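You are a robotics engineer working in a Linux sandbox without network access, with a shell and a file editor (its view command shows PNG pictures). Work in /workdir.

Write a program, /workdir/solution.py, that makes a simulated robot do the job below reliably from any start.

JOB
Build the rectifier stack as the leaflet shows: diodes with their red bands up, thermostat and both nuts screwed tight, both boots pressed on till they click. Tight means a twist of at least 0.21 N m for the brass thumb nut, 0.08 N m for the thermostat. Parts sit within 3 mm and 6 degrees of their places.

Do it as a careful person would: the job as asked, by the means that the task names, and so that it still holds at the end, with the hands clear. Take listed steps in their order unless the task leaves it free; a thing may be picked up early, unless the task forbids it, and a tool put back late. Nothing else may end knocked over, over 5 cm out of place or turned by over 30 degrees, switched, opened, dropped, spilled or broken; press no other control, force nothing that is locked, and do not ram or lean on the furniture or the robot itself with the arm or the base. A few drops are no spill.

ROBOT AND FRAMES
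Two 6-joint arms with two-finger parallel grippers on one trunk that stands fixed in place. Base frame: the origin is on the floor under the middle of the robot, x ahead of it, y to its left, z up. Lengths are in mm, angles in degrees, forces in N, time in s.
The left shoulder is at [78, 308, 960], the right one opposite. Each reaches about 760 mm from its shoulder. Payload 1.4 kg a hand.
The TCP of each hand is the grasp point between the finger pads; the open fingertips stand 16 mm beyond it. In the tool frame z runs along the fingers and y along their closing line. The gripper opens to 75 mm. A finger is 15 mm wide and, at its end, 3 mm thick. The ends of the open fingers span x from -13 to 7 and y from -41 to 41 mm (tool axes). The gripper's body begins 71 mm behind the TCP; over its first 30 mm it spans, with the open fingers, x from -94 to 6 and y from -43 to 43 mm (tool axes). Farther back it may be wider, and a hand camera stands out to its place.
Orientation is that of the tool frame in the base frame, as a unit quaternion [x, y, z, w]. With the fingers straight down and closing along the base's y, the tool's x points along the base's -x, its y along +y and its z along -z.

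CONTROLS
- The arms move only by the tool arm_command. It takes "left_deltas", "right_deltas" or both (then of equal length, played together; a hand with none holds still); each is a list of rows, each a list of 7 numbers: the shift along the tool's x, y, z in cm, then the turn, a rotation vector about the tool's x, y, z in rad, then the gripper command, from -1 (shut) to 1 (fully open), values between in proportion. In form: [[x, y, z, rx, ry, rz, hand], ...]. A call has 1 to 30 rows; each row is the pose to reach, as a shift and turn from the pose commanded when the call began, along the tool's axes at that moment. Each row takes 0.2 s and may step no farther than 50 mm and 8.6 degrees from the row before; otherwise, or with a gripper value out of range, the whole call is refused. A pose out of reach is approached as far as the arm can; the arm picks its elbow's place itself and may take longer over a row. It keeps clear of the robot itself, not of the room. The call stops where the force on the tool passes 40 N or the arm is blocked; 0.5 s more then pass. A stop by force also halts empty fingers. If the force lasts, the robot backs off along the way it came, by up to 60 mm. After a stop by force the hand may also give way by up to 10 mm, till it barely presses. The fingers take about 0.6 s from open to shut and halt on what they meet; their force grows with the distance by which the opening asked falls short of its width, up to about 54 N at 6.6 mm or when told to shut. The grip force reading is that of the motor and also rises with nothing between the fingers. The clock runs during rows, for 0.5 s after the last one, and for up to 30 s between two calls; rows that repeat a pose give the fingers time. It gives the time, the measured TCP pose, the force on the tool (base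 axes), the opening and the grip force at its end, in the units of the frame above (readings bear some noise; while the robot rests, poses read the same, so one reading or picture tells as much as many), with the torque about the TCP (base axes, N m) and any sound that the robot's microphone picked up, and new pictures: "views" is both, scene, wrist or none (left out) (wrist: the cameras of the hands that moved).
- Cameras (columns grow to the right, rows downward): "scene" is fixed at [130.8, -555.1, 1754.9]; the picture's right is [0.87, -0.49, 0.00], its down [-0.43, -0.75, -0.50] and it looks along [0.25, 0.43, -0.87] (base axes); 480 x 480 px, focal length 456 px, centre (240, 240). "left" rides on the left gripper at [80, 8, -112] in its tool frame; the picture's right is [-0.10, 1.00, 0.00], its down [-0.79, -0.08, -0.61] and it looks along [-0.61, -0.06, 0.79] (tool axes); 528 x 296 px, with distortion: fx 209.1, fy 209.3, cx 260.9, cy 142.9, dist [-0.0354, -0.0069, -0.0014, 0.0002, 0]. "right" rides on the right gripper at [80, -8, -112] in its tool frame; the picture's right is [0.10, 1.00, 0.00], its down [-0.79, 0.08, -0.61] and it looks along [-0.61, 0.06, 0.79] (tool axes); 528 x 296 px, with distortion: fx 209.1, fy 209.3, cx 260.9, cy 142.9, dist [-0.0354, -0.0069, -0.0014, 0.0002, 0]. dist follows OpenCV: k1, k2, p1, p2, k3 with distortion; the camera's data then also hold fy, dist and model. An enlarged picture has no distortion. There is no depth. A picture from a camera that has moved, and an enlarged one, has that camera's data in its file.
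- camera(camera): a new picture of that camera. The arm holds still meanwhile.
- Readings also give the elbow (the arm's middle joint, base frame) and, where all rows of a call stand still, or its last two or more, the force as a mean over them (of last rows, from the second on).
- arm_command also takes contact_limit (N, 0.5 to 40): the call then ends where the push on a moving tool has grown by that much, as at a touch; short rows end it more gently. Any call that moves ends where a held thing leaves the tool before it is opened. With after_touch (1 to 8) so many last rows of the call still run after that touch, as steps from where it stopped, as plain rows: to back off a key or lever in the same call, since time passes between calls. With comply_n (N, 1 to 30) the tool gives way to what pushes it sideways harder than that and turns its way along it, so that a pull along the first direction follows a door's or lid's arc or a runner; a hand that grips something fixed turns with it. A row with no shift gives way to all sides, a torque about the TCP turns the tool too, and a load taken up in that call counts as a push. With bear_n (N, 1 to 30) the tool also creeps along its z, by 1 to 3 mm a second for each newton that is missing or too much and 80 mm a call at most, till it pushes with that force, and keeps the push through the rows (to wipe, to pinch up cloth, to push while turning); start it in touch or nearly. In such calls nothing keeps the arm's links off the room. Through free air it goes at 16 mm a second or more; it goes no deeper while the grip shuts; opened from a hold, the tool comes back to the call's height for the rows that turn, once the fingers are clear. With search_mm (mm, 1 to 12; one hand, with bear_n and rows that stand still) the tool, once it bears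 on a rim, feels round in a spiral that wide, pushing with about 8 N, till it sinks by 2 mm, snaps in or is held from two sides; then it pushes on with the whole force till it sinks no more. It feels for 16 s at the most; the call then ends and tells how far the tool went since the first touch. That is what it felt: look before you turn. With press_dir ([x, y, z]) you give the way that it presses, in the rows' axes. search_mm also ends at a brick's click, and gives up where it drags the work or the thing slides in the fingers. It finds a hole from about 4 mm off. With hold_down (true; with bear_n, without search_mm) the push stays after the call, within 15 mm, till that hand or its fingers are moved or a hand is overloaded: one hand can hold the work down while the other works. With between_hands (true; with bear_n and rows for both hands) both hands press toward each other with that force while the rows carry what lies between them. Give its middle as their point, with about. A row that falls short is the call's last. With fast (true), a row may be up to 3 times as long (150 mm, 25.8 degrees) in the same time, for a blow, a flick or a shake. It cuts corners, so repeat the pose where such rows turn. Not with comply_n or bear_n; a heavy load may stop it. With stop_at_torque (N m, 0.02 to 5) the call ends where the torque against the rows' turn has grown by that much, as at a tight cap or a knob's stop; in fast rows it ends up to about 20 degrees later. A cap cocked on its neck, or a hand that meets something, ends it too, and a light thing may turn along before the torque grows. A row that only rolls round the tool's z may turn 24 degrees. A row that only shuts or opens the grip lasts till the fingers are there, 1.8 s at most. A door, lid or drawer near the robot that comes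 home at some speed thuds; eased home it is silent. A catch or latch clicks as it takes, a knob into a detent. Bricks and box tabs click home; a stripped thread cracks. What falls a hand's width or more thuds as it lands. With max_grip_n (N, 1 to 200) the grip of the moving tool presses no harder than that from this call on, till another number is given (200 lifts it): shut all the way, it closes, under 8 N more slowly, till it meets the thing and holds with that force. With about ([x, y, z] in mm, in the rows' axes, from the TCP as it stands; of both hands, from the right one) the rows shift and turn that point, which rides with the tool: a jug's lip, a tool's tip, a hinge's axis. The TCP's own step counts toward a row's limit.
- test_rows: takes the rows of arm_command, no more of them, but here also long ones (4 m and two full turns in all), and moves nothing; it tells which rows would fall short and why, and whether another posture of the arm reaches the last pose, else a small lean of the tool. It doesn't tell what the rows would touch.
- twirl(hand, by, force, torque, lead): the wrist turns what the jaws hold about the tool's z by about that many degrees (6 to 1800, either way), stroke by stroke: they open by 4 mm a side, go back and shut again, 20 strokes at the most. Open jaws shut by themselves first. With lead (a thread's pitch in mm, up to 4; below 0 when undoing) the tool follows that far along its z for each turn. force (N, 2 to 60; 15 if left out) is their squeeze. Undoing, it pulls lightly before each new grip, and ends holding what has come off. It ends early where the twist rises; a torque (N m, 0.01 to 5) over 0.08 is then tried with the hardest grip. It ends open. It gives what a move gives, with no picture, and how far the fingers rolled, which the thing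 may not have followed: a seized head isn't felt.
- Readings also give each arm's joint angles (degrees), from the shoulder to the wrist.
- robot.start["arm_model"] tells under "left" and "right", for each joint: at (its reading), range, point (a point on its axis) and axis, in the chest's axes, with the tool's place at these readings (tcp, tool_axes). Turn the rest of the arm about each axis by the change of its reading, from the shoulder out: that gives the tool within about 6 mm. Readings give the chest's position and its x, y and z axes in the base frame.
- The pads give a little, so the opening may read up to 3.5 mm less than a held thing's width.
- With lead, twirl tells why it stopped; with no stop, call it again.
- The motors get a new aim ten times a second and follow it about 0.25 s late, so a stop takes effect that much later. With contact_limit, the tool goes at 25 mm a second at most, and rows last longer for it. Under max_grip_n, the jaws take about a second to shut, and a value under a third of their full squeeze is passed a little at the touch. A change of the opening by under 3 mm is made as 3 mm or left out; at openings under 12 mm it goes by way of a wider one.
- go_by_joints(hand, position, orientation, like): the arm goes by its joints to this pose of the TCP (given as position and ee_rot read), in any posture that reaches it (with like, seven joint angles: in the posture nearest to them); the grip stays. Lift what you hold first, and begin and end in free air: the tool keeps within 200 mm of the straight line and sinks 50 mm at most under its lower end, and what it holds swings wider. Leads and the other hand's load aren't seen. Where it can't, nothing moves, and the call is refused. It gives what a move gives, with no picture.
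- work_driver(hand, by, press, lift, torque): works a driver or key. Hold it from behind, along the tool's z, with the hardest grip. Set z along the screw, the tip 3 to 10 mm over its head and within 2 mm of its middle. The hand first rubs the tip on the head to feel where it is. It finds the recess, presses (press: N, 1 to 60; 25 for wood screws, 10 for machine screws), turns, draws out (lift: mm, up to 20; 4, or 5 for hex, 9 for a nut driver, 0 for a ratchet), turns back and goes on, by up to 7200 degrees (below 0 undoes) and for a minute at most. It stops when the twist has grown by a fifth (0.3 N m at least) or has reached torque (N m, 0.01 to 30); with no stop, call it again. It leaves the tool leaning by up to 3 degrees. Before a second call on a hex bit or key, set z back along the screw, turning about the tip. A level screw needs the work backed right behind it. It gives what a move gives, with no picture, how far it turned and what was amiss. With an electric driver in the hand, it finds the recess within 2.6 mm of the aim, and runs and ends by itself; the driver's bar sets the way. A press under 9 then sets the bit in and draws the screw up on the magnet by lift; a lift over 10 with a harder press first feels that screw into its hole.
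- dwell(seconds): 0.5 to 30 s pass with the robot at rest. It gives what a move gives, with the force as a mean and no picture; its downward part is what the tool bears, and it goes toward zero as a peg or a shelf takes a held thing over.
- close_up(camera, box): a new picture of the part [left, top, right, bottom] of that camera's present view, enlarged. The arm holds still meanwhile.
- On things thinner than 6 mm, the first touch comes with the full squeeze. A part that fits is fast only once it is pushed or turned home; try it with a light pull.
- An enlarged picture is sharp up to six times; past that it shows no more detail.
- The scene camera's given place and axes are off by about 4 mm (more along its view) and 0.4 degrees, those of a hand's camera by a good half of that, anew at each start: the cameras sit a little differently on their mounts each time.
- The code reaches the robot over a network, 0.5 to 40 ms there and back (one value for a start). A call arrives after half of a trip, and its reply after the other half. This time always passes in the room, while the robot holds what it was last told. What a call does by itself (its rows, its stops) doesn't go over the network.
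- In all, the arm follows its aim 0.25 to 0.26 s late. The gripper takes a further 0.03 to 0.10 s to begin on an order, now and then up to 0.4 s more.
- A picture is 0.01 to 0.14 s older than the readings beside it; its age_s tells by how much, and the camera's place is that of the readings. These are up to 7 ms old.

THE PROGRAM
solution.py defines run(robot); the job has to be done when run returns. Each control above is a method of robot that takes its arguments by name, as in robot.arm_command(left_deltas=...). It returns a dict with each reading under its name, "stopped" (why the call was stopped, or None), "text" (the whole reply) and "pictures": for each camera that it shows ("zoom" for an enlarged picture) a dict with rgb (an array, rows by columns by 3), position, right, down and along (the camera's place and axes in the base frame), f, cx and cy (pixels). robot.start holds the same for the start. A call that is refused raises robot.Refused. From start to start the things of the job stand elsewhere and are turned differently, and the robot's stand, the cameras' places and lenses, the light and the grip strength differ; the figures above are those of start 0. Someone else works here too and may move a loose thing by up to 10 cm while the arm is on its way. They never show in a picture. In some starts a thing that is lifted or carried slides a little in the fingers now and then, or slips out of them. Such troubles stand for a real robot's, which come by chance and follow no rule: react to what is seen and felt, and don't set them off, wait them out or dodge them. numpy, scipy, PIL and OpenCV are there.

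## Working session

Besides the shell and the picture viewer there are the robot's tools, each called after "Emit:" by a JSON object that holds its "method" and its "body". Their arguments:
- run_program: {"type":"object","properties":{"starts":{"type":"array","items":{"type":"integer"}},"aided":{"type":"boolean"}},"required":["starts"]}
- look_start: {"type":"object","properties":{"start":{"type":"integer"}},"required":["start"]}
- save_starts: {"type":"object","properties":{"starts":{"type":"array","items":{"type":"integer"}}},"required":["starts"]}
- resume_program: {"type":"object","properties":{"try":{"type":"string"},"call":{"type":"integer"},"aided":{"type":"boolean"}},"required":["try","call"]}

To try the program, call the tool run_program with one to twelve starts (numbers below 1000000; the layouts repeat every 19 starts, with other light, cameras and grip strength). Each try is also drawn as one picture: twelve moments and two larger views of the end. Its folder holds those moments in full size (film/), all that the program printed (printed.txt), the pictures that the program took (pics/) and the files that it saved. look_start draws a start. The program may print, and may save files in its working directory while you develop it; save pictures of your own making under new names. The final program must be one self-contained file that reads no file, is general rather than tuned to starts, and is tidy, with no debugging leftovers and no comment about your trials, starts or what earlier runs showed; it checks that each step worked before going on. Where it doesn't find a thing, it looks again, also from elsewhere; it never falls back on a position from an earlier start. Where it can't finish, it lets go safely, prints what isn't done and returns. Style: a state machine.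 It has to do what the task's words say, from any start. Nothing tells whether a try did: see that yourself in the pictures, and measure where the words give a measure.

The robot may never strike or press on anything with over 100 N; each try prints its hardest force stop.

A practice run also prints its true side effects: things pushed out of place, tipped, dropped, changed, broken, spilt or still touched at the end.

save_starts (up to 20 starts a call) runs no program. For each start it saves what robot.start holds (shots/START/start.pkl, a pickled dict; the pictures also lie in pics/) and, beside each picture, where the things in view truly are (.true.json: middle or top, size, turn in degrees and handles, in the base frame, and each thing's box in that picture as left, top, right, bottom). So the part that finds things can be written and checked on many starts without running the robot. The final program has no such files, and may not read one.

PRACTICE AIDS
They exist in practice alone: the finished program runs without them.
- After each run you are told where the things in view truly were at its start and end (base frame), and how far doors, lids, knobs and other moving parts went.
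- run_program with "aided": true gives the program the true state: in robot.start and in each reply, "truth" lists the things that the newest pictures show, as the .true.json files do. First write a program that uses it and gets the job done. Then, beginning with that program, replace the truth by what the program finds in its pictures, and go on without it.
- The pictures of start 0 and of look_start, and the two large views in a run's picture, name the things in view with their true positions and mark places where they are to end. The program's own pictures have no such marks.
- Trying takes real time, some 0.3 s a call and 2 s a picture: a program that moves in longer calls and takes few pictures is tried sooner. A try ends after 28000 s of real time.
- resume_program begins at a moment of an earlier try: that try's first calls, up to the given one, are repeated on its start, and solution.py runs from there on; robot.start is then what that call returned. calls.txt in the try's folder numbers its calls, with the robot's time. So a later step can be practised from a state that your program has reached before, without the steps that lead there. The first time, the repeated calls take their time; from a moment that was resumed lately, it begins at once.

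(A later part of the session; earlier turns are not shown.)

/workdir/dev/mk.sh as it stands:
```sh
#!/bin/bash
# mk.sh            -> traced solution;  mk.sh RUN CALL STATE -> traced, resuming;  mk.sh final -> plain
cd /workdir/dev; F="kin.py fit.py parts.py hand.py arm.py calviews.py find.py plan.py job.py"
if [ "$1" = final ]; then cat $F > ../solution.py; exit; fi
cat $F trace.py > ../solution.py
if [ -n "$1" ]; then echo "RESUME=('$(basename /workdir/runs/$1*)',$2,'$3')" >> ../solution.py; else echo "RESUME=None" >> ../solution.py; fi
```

```bash
cd /workdir/dev; ./mk.sh; ls; wc -l *.py | tail -40
```

```text
arm.py
arm_overhead.py
body.pkl
c1.py
c2.py
c3.py
c4.py
calviews.py
ck_a1.pkl
ck_a2.pkl
ck_a3.pkl
ck_a4.pkl
ck_a5.pkl
ck_a6.pkl
ck_a7.pkl
ck_a8.pkl
ck_a9.pkl
ck_b.pkl
ck_t0.pkl
data.py
dimfit.py
dv.py
e1.py
e2.py
e3.py
e4.py
e5.py
e6.py
ed.py
exp.py
exp_lib.py
fake.py
find.py
fit.py
flow.sh
hand.py
job.py
job_v1.py
job_v2.py
job_v3.py
job_v4.py
kin.py
kin0.py
kin_old.py
layouts.pkl
leans.py
lg.py
logp.py
m1.py
mk.sh
mkscene.py
mkstate.py
off.py
parts.py
parts0.py
plan.py
q.py
rl.py
screws.py
sheet.py
start_tmp.pkl
states.pkl
sum.sh
t1.py
t2.py
t3.py
t4.py
t5.py
t6.py
t_base.py
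t_body.py
t_body2.py
t_body3.py
t_dims.py
t_find.py
t_fric.py
t_fuse.py
t_hand.py
t_kin.py
t_lag.py
t_lay.py
t_m2.py
t_map.py
t_plan.py
t_tint.py
tr.sh
trace.py
truths.pkl
worlds.pkl
x1.py
x10.py
x11.py
x12.py
x2.py
x3.py
x4.py
x5.py
x6.py
x7.py
x8.py
x9.py
xlib.py
    14 rl.py
    20 screws.py
    13 sheet.py
    16 t1.py
    38 t2.py
     5 t3.py
     6 t4.py
    36 t5.py
    25 t6.py
     9 t_base.py
    20 t_body.py
    14 t_body2.py
    14 t_body3.py
    68 t_dims.py
    19 t_find.py
    37 t_fric.py
    22 t_fuse.py
    19 t_hand.py
    16 t_kin.py
    17 t_lag.py
    22 t_lay.py
    13 t_m2.py
    13 t_map.py
    36 t_plan.py
    25 t_tint.py
   110 trace.py
    16 x1.py
    16 x10.py
    19 x11.py
    28 x12.py
    22 x2.py
    14 x3.py
    19 x4.py
    15 x5.py
    49 x6.py
    42 x7.py
    24 x8.py
    17 x9.py
   113 xlib.py
  7686 total
```

Emit:
{"method": "run_program", "body": {"starts": [146,158,133,138]}}

```text
start 146: the program ran to its end; ended at 1874 s after 882 calls; force stops 0; side effects: none; picture: runs/042_start146/film.png
truly, at the start (base frame, mm): lower heat sink middle [484.0, 165.0, 785.0], turned -89.0 degrees; lower bus bar middle [561.0, 439.0, 752.0], turned -89.0 degrees; upper bus bar middle [743.0, -167.0, 748.0], turned 47.0 degrees; diode locator middle [643.0, 170.0, 745.0], turned -76.0 degrees; disc diode middle [448.0, 454.0, 740.0], turned 68.0 degrees; disc diode middle [324.0, 549.0, 740.0], turned 24.0 degrees; disc diode middle [332.0, 217.0, 740.0], turned -148.0 degrees; upper heat sink middle [705.0, 559.0, 748.0], turned -80.0 degrees; stud sleeve middle [377.0, 277.0, 748.0], turned -107.0 degrees; insulating collar middle [778.0, -200.0, 734.0], turned 8.0 degrees; thrust washer middle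 [383.0, -189.0, 743.0], turned -101.0 degrees; stud sleeve middle [456.0, -45.0, 748.0], turned 169.0 degrees; insulating collar middle [421.0, -256.0, 734.0], turned 146.0 degrees; thrust washer middle [434.0, -199.0, 743.0], turned -101.0 degrees; blue terminal boot middle [502.0, 736.0, 739.0], turned 34.0 degrees; red terminal boot middle [398.0, 525.0, 739.0], turned 14.0 degrees
truly, at the end (base frame, mm): lower heat sink middle [391.0, 45.0, 785.0], turned -116.0 degrees; lower bus bar middle [360.0, 59.0, 785.0], turned -116.0 degrees; upper bus bar middle [361.0, 59.0, 809.0], turned -116.0 degrees; diode locator middle [391.0, 45.0, 782.0], turned 64.0 degrees; disc diode middle [414.0, 93.0, 789.0], turned -47.0 degrees; disc diode middle [367.0, -2.0, 789.0], turned -120.0 degrees; disc diode middle [391.0, 46.0, 789.0], turned 83.0 degrees; upper heat sink middle [391.0, 44.0, 821.0], turned -116.0 degrees; stud sleeve middle [433.0, 132.0, 793.0], turned -172.0 degrees; thrust washer middle [434.0, 133.0, 822.0], turned -130.0 degrees; stud sleeve middle [349.0, -43.0, 793.0], turned 165.0 degrees; insulating collar middle [433.0, 132.0, 817.0], turned -139.0 degrees; thrust washer middle [349.0, -43.0, 822.0], turned -122.0 degrees; blue terminal boot middle [344.0, 129.0, 791.0], turned 81.0 degrees; red terminal boot middle [296.0, 28.0, 814.0], turned -131.0 degrees; brass thumb nut middle [433.0, 133.0, 831.0], turned 177.0 degrees
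The rectifier stack is built.

start 158: the program ran to its end; ended at 1950 s after 964 calls; force stops 0; side effects: none; picture: runs/042_start158/film.png
truly, at the start (base frame, mm): lower heat sink middle [575.0, 157.0, 785.0], turned 91.0 degrees; lower bus bar middle [613.0, 437.0, 752.0], turned -85.0 degrees; upper bus bar middle [399.0, -175.0, 740.0], turned 81.0 degrees; diode locator middle [710.0, 147.0, 745.0], turned -87.0 degrees; disc diode middle [331.0, 290.0, 740.0], turned -56.0 degrees; disc diode middle [419.0, 351.0, 740.0], turned -91.0 degrees; disc diode middle [313.0, 598.0, 740.0], turned 60.0 degrees; upper heat sink middle [735.0, 443.0, 748.0], turned -90.0 degrees; stud sleeve middle [474.0, 170.0, 748.0], turned -161.0 degrees; insulating collar middle [656.0, -6.0, 734.0], turned 113.0 degrees; thrust washer middle [539.0, -308.0, 743.0], turned -101.0 degrees; stud sleeve middle [783.0, -276.0, 748.0], turned 130.0 degrees; insulating collar middle [410.0, 123.0, 734.0], turned 8.0 degrees; thrust washer middle [590.0, -318.0, 743.0], turned -101.0 degrees; blue terminal boot middle [649.0, 591.0, 739.0], turned -141.0 degrees; red terminal boot middle [426.0, 554.0, 739.0], turned 90.0 degrees
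truly, at the end (base frame, mm): lower heat sink middle [371.0, 83.0, 785.0], turned 171.0 degrees; lower bus bar middle [375.0, 116.0, 785.0], turned 171.0 degrees; upper bus bar middle [377.0, 116.0, 809.0], turned 170.0 degrees; diode locator middle [370.0, 83.0, 782.0], turned 171.0 degrees; disc diode middle [369.0, 83.0, 789.0], turned -21.0 degrees; disc diode middle [317.0, 93.0, 789.0], turned -55.0 degrees; upper heat sink middle [372.0, 83.0, 821.0], turned 171.0 degrees; stud sleeve middle [467.0, 67.0, 793.0], turned -21.0 degrees; thrust washer middle [466.0, 67.0, 822.0], turned -55.0 degrees; stud sleeve middle [275.0, 99.0, 793.0], turned 137.0 degrees; insulating collar middle [275.0, 99.0, 816.0], turned 41.0 degrees; thrust washer middle [276.0, 98.0, 822.0], turned -146.0 degrees; blue terminal boot middle [438.0, 151.0, 791.0], turned 122.0 degrees; red terminal boot middle [329.0, 169.0, 814.0], turned 80.0 degrees; brass thumb nut middle [275.0, 99.0, 830.0], turned -89.0 degrees; brass thumb nut middle [467.0, 68.0, 831.0], turned 148.0 degrees
The rectifier stack is built.

start 133: the program ran to its end; ended at 2009 s after 990 calls; force stops 1, the hardest at 40 N; side effects: none; picture: runs/042_start133/film.png
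truly, at the start (base frame, mm): lower heat sink middle [509.0, 70.0, 785.0], turned -99.0 degrees; lower bus bar middle [552.0, 395.0, 752.0], turned -90.0 degrees; upper bus bar middle [527.0, -205.0, 748.0], turned 154.0 degrees; diode locator middle [681.0, 70.0, 745.0], turned -82.0 degrees; disc diode middle [420.0, 355.0, 740.0], turned -126.0 degrees; disc diode middle [347.0, 439.0, 740.0], turned 25.0 degrees; disc diode middle [352.0, 165.0, 740.0], turned -121.0 degrees; upper heat sink middle [767.0, 454.0, 748.0], turned 18.0 degrees; stud sleeve middle [405.0, -368.0, 748.0], turned 154.0 degrees; insulating collar middle [358.0, 25.0, 734.0], turned -57.0 degrees; thrust washer middle [539.0, -370.0, 743.0], turned -89.0 degrees; stud sleeve middle [257.0, -198.0, 748.0], turned -51.0 degrees; insulating collar middle [473.0, -398.0, 734.0], turned -167.0 degrees; thrust washer middle [591.0, -369.0, 743.0], turned -89.0 degrees; blue terminal boot middle [333.0, 511.0, 739.0], turned -55.0 degrees; red terminal boot middle [341.0, 361.0, 739.0], turned 105.0 degrees
truly, at the end (base frame, mm): lower heat sink middle [394.0, 51.0, 785.0], turned -54.0 degrees; lower bus bar middle [367.0, 31.0, 785.0], turned -55.0 degrees; upper bus bar middle [367.0, 32.0, 809.0], turned -54.0 degrees; diode locator middle [393.0, 51.0, 782.0], turned 126.0 degrees; disc diode middle [393.0, 51.0, 789.0], turned -136.0 degrees; disc diode middle [362.0, 94.0, 789.0], turned -60.0 degrees; disc diode middle [425.0, 8.0, 789.0], turned -85.0 degrees; upper heat sink middle [394.0, 51.0, 821.0], turned -54.0 degrees; stud sleeve middle [450.0, -28.0, 793.0], turned -178.0 degrees; insulating collar middle [338.0, 129.0, 817.0], turned -42.0 degrees; thrust washer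 middle [339.0, 130.0, 822.0], turned -90.0 degrees; stud sleeve middle [337.0, 130.0, 793.0], turned -88.0 degrees; insulating collar middle [451.0, -28.0, 816.0], turned 148.0 degrees; thrust washer middle [452.0, -28.0, 822.0], turned -54.0 degrees; blue terminal boot middle [298.0, 51.0, 791.0], turned -140.0 degrees; red terminal boot middle [363.0, -40.0, 814.0], turned 146.0 degrees
The rectifier stack is built.

start 138: the program ran to its end; ended at 1580 s after 777 calls; force stops 0; side effects: none; picture: runs/042_start138/film.png
truly, at the start (base frame, mm): lower heat sink middle [343.0, -157.0, 785.0], turned -172.0 degrees; lower bus bar middle [529.0, 224.0, 752.0], turned -91.0 degrees; upper bus bar middle [425.0, -628.0, 740.0], turned -175.0 degrees; diode locator middle [544.0, -132.0, 745.0], turned -76.0 degrees; disc diode middle [509.0, 391.0, 740.0], turned -173.0 degrees; disc diode middle [447.0, -27.0, 740.0], turned -86.0 degrees; disc diode middle [221.0, 363.0, 740.0], turned -142.0 degrees; upper heat sink middle [637.0, 128.0, 748.0], turned 89.0 degrees; stud sleeve middle [594.0, -349.0, 748.0], turned -25.0 degrees; insulating collar middle [612.0, -530.0, 734.0], turned -45.0 degrees; thrust washer middle [476.0, -583.0, 743.0], turned -64.0 degrees; stud sleeve middle [367.0, -381.0, 748.0], turned 18.0 degrees; insulating collar middle [386.0, -334.0, 734.0], turned 111.0 degrees; thrust washer middle [523.0, -561.0, 743.0], turned -64.0 degrees; blue terminal boot middle [180.0, 32.0, 739.0], turned -105.0 degrees; red terminal boot middle [253.0, 148.0, 739.0], turned 44.0 degrees
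truly, at the end (base frame, mm): lower heat sink middle [343.0, -157.0, 785.0], turned -172.0 degrees; lower bus bar middle [338.0, -124.0, 785.0], turned -172.0 degrees; upper bus bar middle [339.0, -123.0, 809.0], turned -173.0 degrees; diode locator middle [343.0, -157.0, 782.0], turned -172.0 degrees; disc diode middle [291.0, -164.0, 789.0], turned 106.0 degrees; disc diode middle [343.0, -158.0, 789.0], turned -124.0 degrees; disc diode middle [397.0, -150.0, 789.0], turned 91.0 degrees; upper heat sink middle [342.0, -156.0, 821.0], turned -173.0 degrees; stud sleeve middle [246.0, -169.0, 793.0], turned 64.0 degrees; insulating collar middle [247.0, -170.0, 816.0], turned 47.0 degrees; thrust washer middle [247.0, -170.0, 822.0], turned -29.0 degrees; stud sleeve middle [439.0, -144.0, 793.0], turned 41.0 degrees; insulating collar middle [439.0, -145.0, 817.0], turned 161.0 degrees; thrust washer middle [438.0, -144.0, 822.0], turned -14.0 degrees; blue terminal boot middle [388.0, -73.0, 791.0], turned 85.0 degrees; red terminal boot middle [277.0, -86.0, 814.0], turned 72.0 degrees
The rectifier stack is built.
```

```bash
cd /workdir/dev; wc -l kin.py fit.py parts.py hand.py arm.py calviews.py find.py plan.py job.py; sed -n 1,420p job.py
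```

```text
   149 kin.py
   342 fit.py
   156 parts.py
   212 hand.py
   177 arm.py
    27 calviews.py
   311 find.py
   620 plan.py
   816 job.py
  2810 total

# --------------------------------------------------------- the state machine

MATES = {DIODE: LOCATOR, BLUE_BOOT: LOWER_BAR, RED_BOOT: UPPER_BAR}
SLEEVE_TOP = PLATE_Z + 36
BASE_CORNERS = np.r_[grid((-120, 120), (-70, 70), 0), grid((-120, 120), (-70, 70), PLATE_Z), grid((-STUD_X, STUD_X), (0,), STUD_TOP)]
STUD_GRIP = round_grip(4, (PLATE_Z + 27, 8))
LOOSE_RISE = {THERMOSTAT: 3, NUT: 9, BLUE_BOOT: 4, RED_BOOT: 4}
SCREW_GRIP_N = {THERMOSTAT: 40, NUT: 200}
TIGHT_NM = {THERMOSTAT: 0.16, NUT: 0.31}
NUT_PITCH, NUT_TRAVEL = 1.25, 7.8


class State(Enum):
    FIND_BASE = auto()
    CALIBRATE = auto()
    SURVEY = auto()
    SITE_BASE = auto()
    TOW = auto()
    CHOOSE_PART = auto()
    PLAN = auto()
    INSPECT = auto()
    SEARCH = auto()
    RAKE = auto()
    GRASP = auto()
    DRAG = auto()
    CARRY = auto()
    SET_DOWN = auto()
    ALIGN = auto()
    INSERT = auto()
    LOWER = auto()
    VERIFY = auto()
    SCREW = auto()
    PRESS = auto()
    RECOVER = auto()
    FINISH = auto()
    DONE = auto()


def turned(T, centre, degrees):
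    return twist(T, np.r_[0, 0, 0, 0, 0, np.radians(degrees)], centre)


def ledges(kind, place):
    """The heights above its place at which a part can be caught on its way down."""
    return [entry_rise(kind, place)] + ([SLEEVE_TOP - place[2, 3]] if kind.radius is None else [])


def rise_of(kind, T, goal):
    """How far above its goal a part is: a long one at its higher end."""
    return apply(inv(goal) @ T, grid((0,) if kind.radius else (-STUD_X, STUD_X), (0,), 0))[:, 2].max()


class Job:
    """The state machine: each state is the method of its name, which gives the next state."""

    def __init__(self, robot):
        self.robot = robot
        self.arms = [Arm(robot, hand) for hand in SIDE]
        self.scene = Scene()
        self.rng = np.random.default_rng(1)
        self.steps = list(STEPS)
        self.tries = Counter()
        self.views, self.sweeps = [], 0
        self.sited, self.pull, self.tow_way = False, None, []
        self.part = self.move = self.seated = self.trouble = None
        self.banned, self.ledges = [], []
        self.just_seen = self.fastened = self.base_lost = False
        self.rise = self.seems = 0.0

    def run(self, state=State.FIND_BASE):
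        while state is not State.DONE:
            state = self.step(state)

    def step(self, state):
        try:
            return getattr(self, state.name.lower())()
        except (Trouble, self.robot.Refused) as trouble:
            self.trouble = str(trouble)
            return State.DONE if state is State.FINISH else State.RECOVER

    def again(self, what, limit):
        """Count a try at something within the step at hand; False once there have been too many."""
        self.tries[what] += 1
        return self.tries[what] <= limit

    @property
    def arm(self):
        return self.move.arm

    @property
    def place(self):
        return self.steps[0][1]

    @property
    def goal(self):
        return self.scene.base.T @ self.place

    def approach_rise(self):
        """The height above its place to which the part is carried: more for a long one, which may sag."""
        return entry_rise(self.part.kind, self.place) + (14 if self.part.kind.radius else 24)

    # ---- moving

    def travel(self, arm, tool):
        for other in self.arms:
            if other is not arm and apart(other.aim, polar_pose(other.hand, 72, 260, 1000))[0] > 30:
                self.park(other)
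        self.follow_route(arm, tool)

    def follow_route(self, arm, tool):
        arm.anchor()
        stopped = arm.run(self.scene.route(arm, tool, None if arm.hold is None else self.part))
        if stopped:
            raise Trouble(stopped)
        arm.anchor()

    def park(self, arm):
        tool = polar_pose(arm.hand, 72, 260, 1000)
        if arm.tool[2, 3] < 930 and self.scene.things:
            self.follow_route(arm, tool)
        else:
            arm.swing(tool)
        arm.adrift = True

    def let_go(self, arm, opening, height=HOVER):
        arm.grip(opening)
        arm.hold = None
        arm.rise(height)
        arm.anchor()

    # ---- looking

    def sweep(self):
        """Views of the whole table, each time from somewhat other places."""
        views, by = [], (0, 11, -7)[self.sweeps % 3]
        self.sweeps += 1
        for arm in self.arms:
            self.park(arm)
        for arm in self.arms:
            arm.opening = 0
            for tool in ([polar_pose(arm.hand, a + by, 250, 1000) for a in (50, 20, -10, -40)]
                         + [polar_pose(arm.hand, a + by, 425, 960, 7) for a in (-44, -22, 0, 22, 44)]):
                arm.swing(tool)
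                views.append(arm.picture(grow=4))
            self.park(arm)
        return views

    def look_at(self, arm, part):
        """Fit a part near where it is taken to lie; True if it shows there."""
        view, others, kind = arm.picture(part.corners, margin=16), self.scene.others(part), part.kind
        fit = Fit(part.T, -1)
        for shift, reach in ((3, 30), (9, 70)):
            sigma = (shift, shift, 1.5, 1 + 4 * part.lying, 1 + 4 * part.lying, 10) if kind.radius else (shift, shift, 2, 2, 2, 0.6 * shift)
            wider = max((locate_part([view], kind, turned(part.T, part.middle, a), sigma, part.middle, others, reach, bred=2)
                         for a in ((0, 30, -30, 180) if part.lying else (0,))), key=lambda f: f.merit)
            fit = wider if wider.merit > fit.merit + 0.06 else fit
            if fit.merit > 0.65:
                break
        if fit.merit < 0.3 or fit.merit < 0.65 and fit.merit * colour_score([view], part.look, settled(kind, fit.T), others) < 0.42 ** 2:
            return False
        part.T, self.seems = rested(kind, fit.T, view.eye)
        return True

    def find(self, views, kinds, low, high):
        """Add to the scene the missing parts of these kinds that show between two corners, on the table or on the stack."""
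        scene = self.scene
        corners = scene.base.corners[:, :2]
        areas = [(low, high, TABLE_Z)]
        if self.sited and (low < corners.max(0)).all() and (corners.min(0) < high).all():
            areas += [(corners.min(0), corners.max(0), floor) for floor in scene.floors()]
        scene.things += find_things(views, {kind: kind.count - len(scene.of(kind)) for kind in kinds}, scene.things, areas)

    def look_in_hand(self, view):
        """Fit the held part in the tool's frame; True if it shows between the fingers."""
        arm, kind = self.arm, self.part.kind
        seen = copy.copy(view)
        seen.T = inv(arm.model.fingers)
        fit = Fit(arm.hold)
        for sigma, enough in (((1.5, 1, 1.5, 2, 3, 2), 0.78), ((4, 1.5, 4, 3, 8, 2), 0.55), ((7, 2, 7, 10, 16, 3), 0)):
            wider = locate_part([seen], kind, arm.hold, sigma, np.array([0, 0, 10.0]), reach=14, tries=2, bred=3)
            fit = wider if wider.merit > fit.merit + 0.06 else fit
            if fit.merit > enough:
                break
        if fit.merit > 0.3:
            arm.hold = fit.T
        self.part.T = view.T @ arm.model.fingers @ arm.hold
        return fit.merit > 0.3

    def look_at_base(self, views, focus):
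        """The base's pose as these views show it, most exact at a point of it. The scene's base follows."""
        scene, base, shape = self.scene, self.scene.base, Shape().add(BASE.shape)
        hiding = any(arm.hold is not None for arm in self.arms) and self.part.kind.radius is None
        bars = [thing for thing in scene.of(LOWER_BAR) + scene.of(UPPER_BAR) if thing.built and hiding]
        for bar in bars:
            shape.add(bar.kind.shape, *bar.place[:3, 3])
        pivot = apply(base.T, focus)
        fit = locate(views, shape, base.T, (2.5, 2.5, 2, 0.4, 0.4, 0.8), pivot, scene.others(base, *bars), 10)
        if fit.merit < 0.7:
            wider = locate(views, shape, base.T, (6, 6, 2, 0.4, 0.4, 2), pivot, scene.others(base, *bars), 24, (0, -2, 2), bred=3)
            fit = wider if wider.merit > fit.merit + 0.04 else fit
        if fit.merit < 0.5:
            loose = [(thing.kind.shape, thing.T) for thing in scene.loose]
            wide = locate(views, shape, base.T, (30, 30, 2, 0.4, 0.4, 10), pivot, loose, 90, (0, -4, 4, -9, 9, -15, 15))
            fit = wide if wide.merit > fit.merit and wide.count > 70 else fit
        self.base_lost = fit.merit < 0.3
        if self.base_lost:
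            raise Trouble('the lower heat sink is not where it was')
        self.scene.move_base(levelled(fit.T, focus))
        return fit.T

    def look_at_place(self, arm, points):
        """A close view of some points at the place in work, and the pose that this place has in it."""
        scene, place = self.scene, self.place
        wide, close = arm.picture(), arm.picture(points, margin=8)
        focus = apply(inv(scene.base.T), points.mean(0))
        frame = self.look_at_base([wide, close], focus)
        if self.part.kind in MATES:
            mate = scene.of(MATES[self.part.kind])[0]
            fit = refine([close, wide], mate.kind.shape, frame @ mate.place, (0.8, 0.8, 0.5, 0.3, 0.3, 0.4), apply(frame, focus),
                         scene.others(mate))
            frame = fit.T @ inv(mate.place) if fit.share > 0.4 else frame
        return close, frame @ place

    # ---- states: getting to know the table

    def find_base(self):
        self.views = self.sweep()
        T = find_base(self.views)
        if T is None:
            return State.FIND_BASE if self.again('find base', 2) else self.give_up('the lower heat sink was not found')
        self.scene.things = [Thing(BASE, T)]
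        return State.CALIBRATE

    def calibrate(self):
        calibration = Calibration({arm.hand: arm.model for arm in self.arms}, self.scene.base.T)
        for arm in self.arms:
            options, good = base_view_poses(arm, calibration.base, self.rng), 0
            for _ in range(min(len(options), 14)):
                tool, _ = options.pop(int(np.argmax([calibration.gain(arm.hand, T, noise) for T, noise in options])))
                arm.swing(tool)
                doubt, top = calibration.doubt(arm.hand, arm.read()), calibration.top()
                view = arm.picture(apply(calibration.base, BASE_CORNERS), margin=10 + 2 * doubt[:3].max(), grow=4)
                reach = np.clip(2.5 * min(doubt[:3].max(), 25) * view.f / np.linalg.norm(view.eye - top), 6, 80)
                fit = locate([view], BASE.shape, calibration.base, np.minimum(2 * doubt, np.repeat([40, 8], 3)), top,
                             reach=reach, turns=(0,) if doubt[5] < 1 else (-6, -3, 0, 3, 6))
                self.views.append(view)
                if fit.share > 0.6:
                    calibration.add(arm.hand, view, fit)
                    good += 1
                if good == 9:
                    break
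            if good < 4:
                self.park(arm)
                return State.FIND_BASE if self.again('find base', 2) else self.give_up('the cameras could not be calibrated')
            self.measure_fingers(arm)
            self.park(arm)
        self.scene.base.T = calibration.base
        for view in self.views:
            view.T, view.colours = view.arm.model.camera(view.read), {}
        for arm in self.arms:
            arm.balance = white_balance([view for view in self.views if view.arm is arm], calibration.base)
        return State.SURVEY

    def measure_fingers(self, arm):
        """Where the fingertips are in the camera's frame."""
        arm.swing(polar_pose(arm.hand, 0, 300, 940, -10))
        shapes = {}
        for opening in (70, 20):
            gap = arm.grip(opening)
            view = arm.picture(apply(arm.tool, [(6, -45, 16), (6, 45, 16), (6, 0, -15)]))
            view.T, view.blocked[:] = arm.model.mount, False
            shapes[view] = finger_shape(gap)
        fit = locate(list(shapes), shapes, np.eye(4), (3, 3, 3, 0.2, 0.2, 0.2), np.array([6, 0, 10.0]), reach=24)
        if fit.share > 0.35:
            arm.model.fingers = inv(arm.model.mount) @ fit.T @ pose(None, (-0.9, 0, 2.3))

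    def survey(self):
        scene = self.scene
        views, self.views = self.views or self.sweep(), []
        earlier = scene.loose
        scene.things = [thing for thing in scene.things if thing not in earlier]
        if self.sweeps > 1:
            try:
                self.look_at_base(best_views(views, apply(scene.base.T, BASE_CORNERS), (), 3), (0, 0, PLATE_Z))
            except Trouble:
                T = find_base(views)
                if T is None:
                    raise
                scene.move_base(T)
        self.base_lost = False
        self.find(views, LOOSE_KINDS, MAP_LOW, MAP_HIGH)
        for thing in earlier:
            if len(scene.of(thing.kind)) < thing.kind.count and all(apart(thing.T, other.T)[0] > 20 for other in scene.of(thing.kind)):
                scene.things.append(thing)
        scene.add_washer_rest()
        scene.map_mat(views)
        self.part = None
        return State.SITE_BASE

    # ---- states: bringing the base within easy reach

    def site_base(self):
        if not self.sited and self.again('site', 12):
            self.pull, self.tow_way, in_the_way = plan_tow(self.scene, self.arms)
            if in_the_way:
                self.part, self.banned = in_the_way[0], []
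                return State.PLAN
            if self.pull:
                return State.TOW
        if not self.sited:
            self.sited, self.tow_way = True, []
            self.tries.clear()
        return State.CHOOSE_PART

    def tow(self):
        scene, (side, shift), self.part = self.scene, self.pull, None
        stud = np.array([side * STUD_X, 0, 0])
        tools = shifted((spins(NUT)[:, None] @ STUD_GRIP.poses).reshape(-1, 4, 4), apply(scene.base.T, stud))
        after = copy.copy(scene)
        after.things = [thing for thing in scene.things if thing.kind is not BASE] + [Thing(BASE, towed(scene.base.T, side, shift)[-1])]
        costs = [scene.hand_cost(arm, tools, STUD_GRIP.opening, [], 50) + after.hand_cost(arm, shifted(tools, shift), STUD_GRIP.opening, [], 50)
                 for arm in self.arms]
        k, g = np.unravel_index(np.argmin(costs), np.shape(costs))
        if not np.isfinite(costs[k][g]):
            self.tries['site'] = 99
            return State.SITE_BASE
        arm, tool = self.arms[k], tools[g]
        arm.opening = STUD_GRIP.opening
        self.travel(arm, shifted(tool, 50 * UP))
        before = apply(scene.base.T, stud)
        error = apply(self.look_at_base([arm.picture()], stud + STUD_TOP * UP), stud) - before
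        if np.linalg.norm(error) > 15:
            return State.SURVEY
        tool = shifted(tool, error)
        if arm.line(tool, 10):
            raise Trouble('the hand met something on its way to a stud')
        if abs(arm.grip(0, max_grip_n=30) - STUD_GRIP.width) < 3:
            arm.line(shifted(tool, shift + 6 * unit(shift)), 8)
            arm.line(shifted(arm.aim, -4 * unit(shift)), 4)
            scene.move_base(towed(scene.base.T, side, (arm.tool[:3, 3] - tool[:3, 3]) * (1, 1, 0))[-1])
        self.let_go(arm, STUD_GRIP.opening, 50)
        self.travel(arm, self.overview(arm, apply(scene.base.T, [0, 0, 0])))
        self.look_at_base([arm.picture()], stud + PLATE_Z * UP)
        return State.SITE_BASE

    def overview(self, arm, point):
        """A high tool pose from which the camera sees the table round a point."""
        away = (point - arm_base(arm.hand))[:2]
        azimuth = np.degrees(np.arctan2(away[1], away[0])) * arm.side
        return polar_pose(arm.hand, np.clip(azimuth, -55, 70), np.clip(np.linalg.norm(away) - 20, 240, 450), 930, 0)

    # ---- states: fetching a part

    def choose_part(self):
        if not self.steps:
            return State.FINISH
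        kind = self.steps[0][0]
        for thing in self.scene.of(kind):
            if thing.built and thing.place is self.place:
                self.part, self.fastened, self.rise = thing, False, 0.0
                return State.SCREW
        options = sorted((thing for thing in self.scene.of(kind) if not thing.built), key=lambda thing: apart(thing.T, self.goal)[0])
        if not options:
            return State.SURVEY if self.again('survey', 3) else self.give_up('no %s was found' % kind.name)
        self.part, self.banned = options[self.tries['no way'] % len(options)], []
        return State.PLAN

    def plan(self):
        scene, part = self.scene, self.part
        if not self.again('plan', 24 if self.sited else 40):
            return self.give_up('the %s could not be brought to its place' % part.kind.name)
        if self.sited:
            carrying = partial(plan_move, goal=self.goal, lift=self.approach_rise(), banned=self.banned, stir=max(self.tries['plan'] - 5, 0))
        else:
            carrying = partial(plan_move, goal=None, keep_clear=[Thing(BASE, T) for T in self.tow_way], banned=self.banned)
        planners = [carrying, plan_pinch, plan_rake]
        first = min(len(self.banned) // 2, 2) if min(reaches(part.middle)) > 600 else 0
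        for planner, elbow in product(planners[first:] + planners[:first], (EASY_ELBOW, STRETCHED_ELBOW)):
            for arm in self.arms:
                arm.model.least_elbow = elbow
            move = planner(scene, self.arms, part)
            if move:
                self.move = move
                return State.INSPECT
        if not self.sited:
            self.tries['site'] = 99
            return State.SITE_BASE
        if not self.again('no way', 3):
            return self.give_up('no grasp was found for the %s' % part.kind.name)
        others = [thing for thing in scene.of(part.kind) if not thing.built]
        return State.CHOOSE_PART if self.tries['no way'] % len(others) else State.SURVEY

    def inspect(self):
        """Go over the part, and set the grasp by a close look."""
        arm, move, part = self.arm, self.move, self.part
        arm.opening = move.grip.opening
        hover, then = arm.over(move.tool, HOVER), State.RAKE if move.purpose == 'rake' else State.GRASP
        blind = DECK.hides((hover @ arm.model.mount)[:3, 3], part.corners).any()
        seen, self.just_seen = self.just_seen and (blind or max(np.divide(apart(arm.tool, hover), (40, 20))) < 1), False
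        if not seen:
            arm.opening = FULL_GAP if blind else arm.opening
            self.travel(arm, plan_look(self.scene, arm, part) if blind else hover)
            before = Thing(part.kind, part.T)
            if not self.look_at(arm, part):
                self.banned.append(move.tool)
                return State.SEARCH
            if part.kind.radius and not (part.lying and move.grip.carries):
                tool = shifted(move.tool, part.middle - before.middle)
            else:
                tool = part.T @ inv(before.T) @ move.tool
            distance, angle = apart(tool, move.tool)
            if distance > 12 or angle > 25 or np.isinf(self.scene.hand_cost(arm, tool[None], move.grip.opening, [part], 25)[0]):
                self.just_seen = True
                return State.PLAN
            move.tool = tool
        if seen or blind:
            arm.opening = move.grip.opening
            self.travel(arm, arm.over(move.tool, HOVER))
        return then
```

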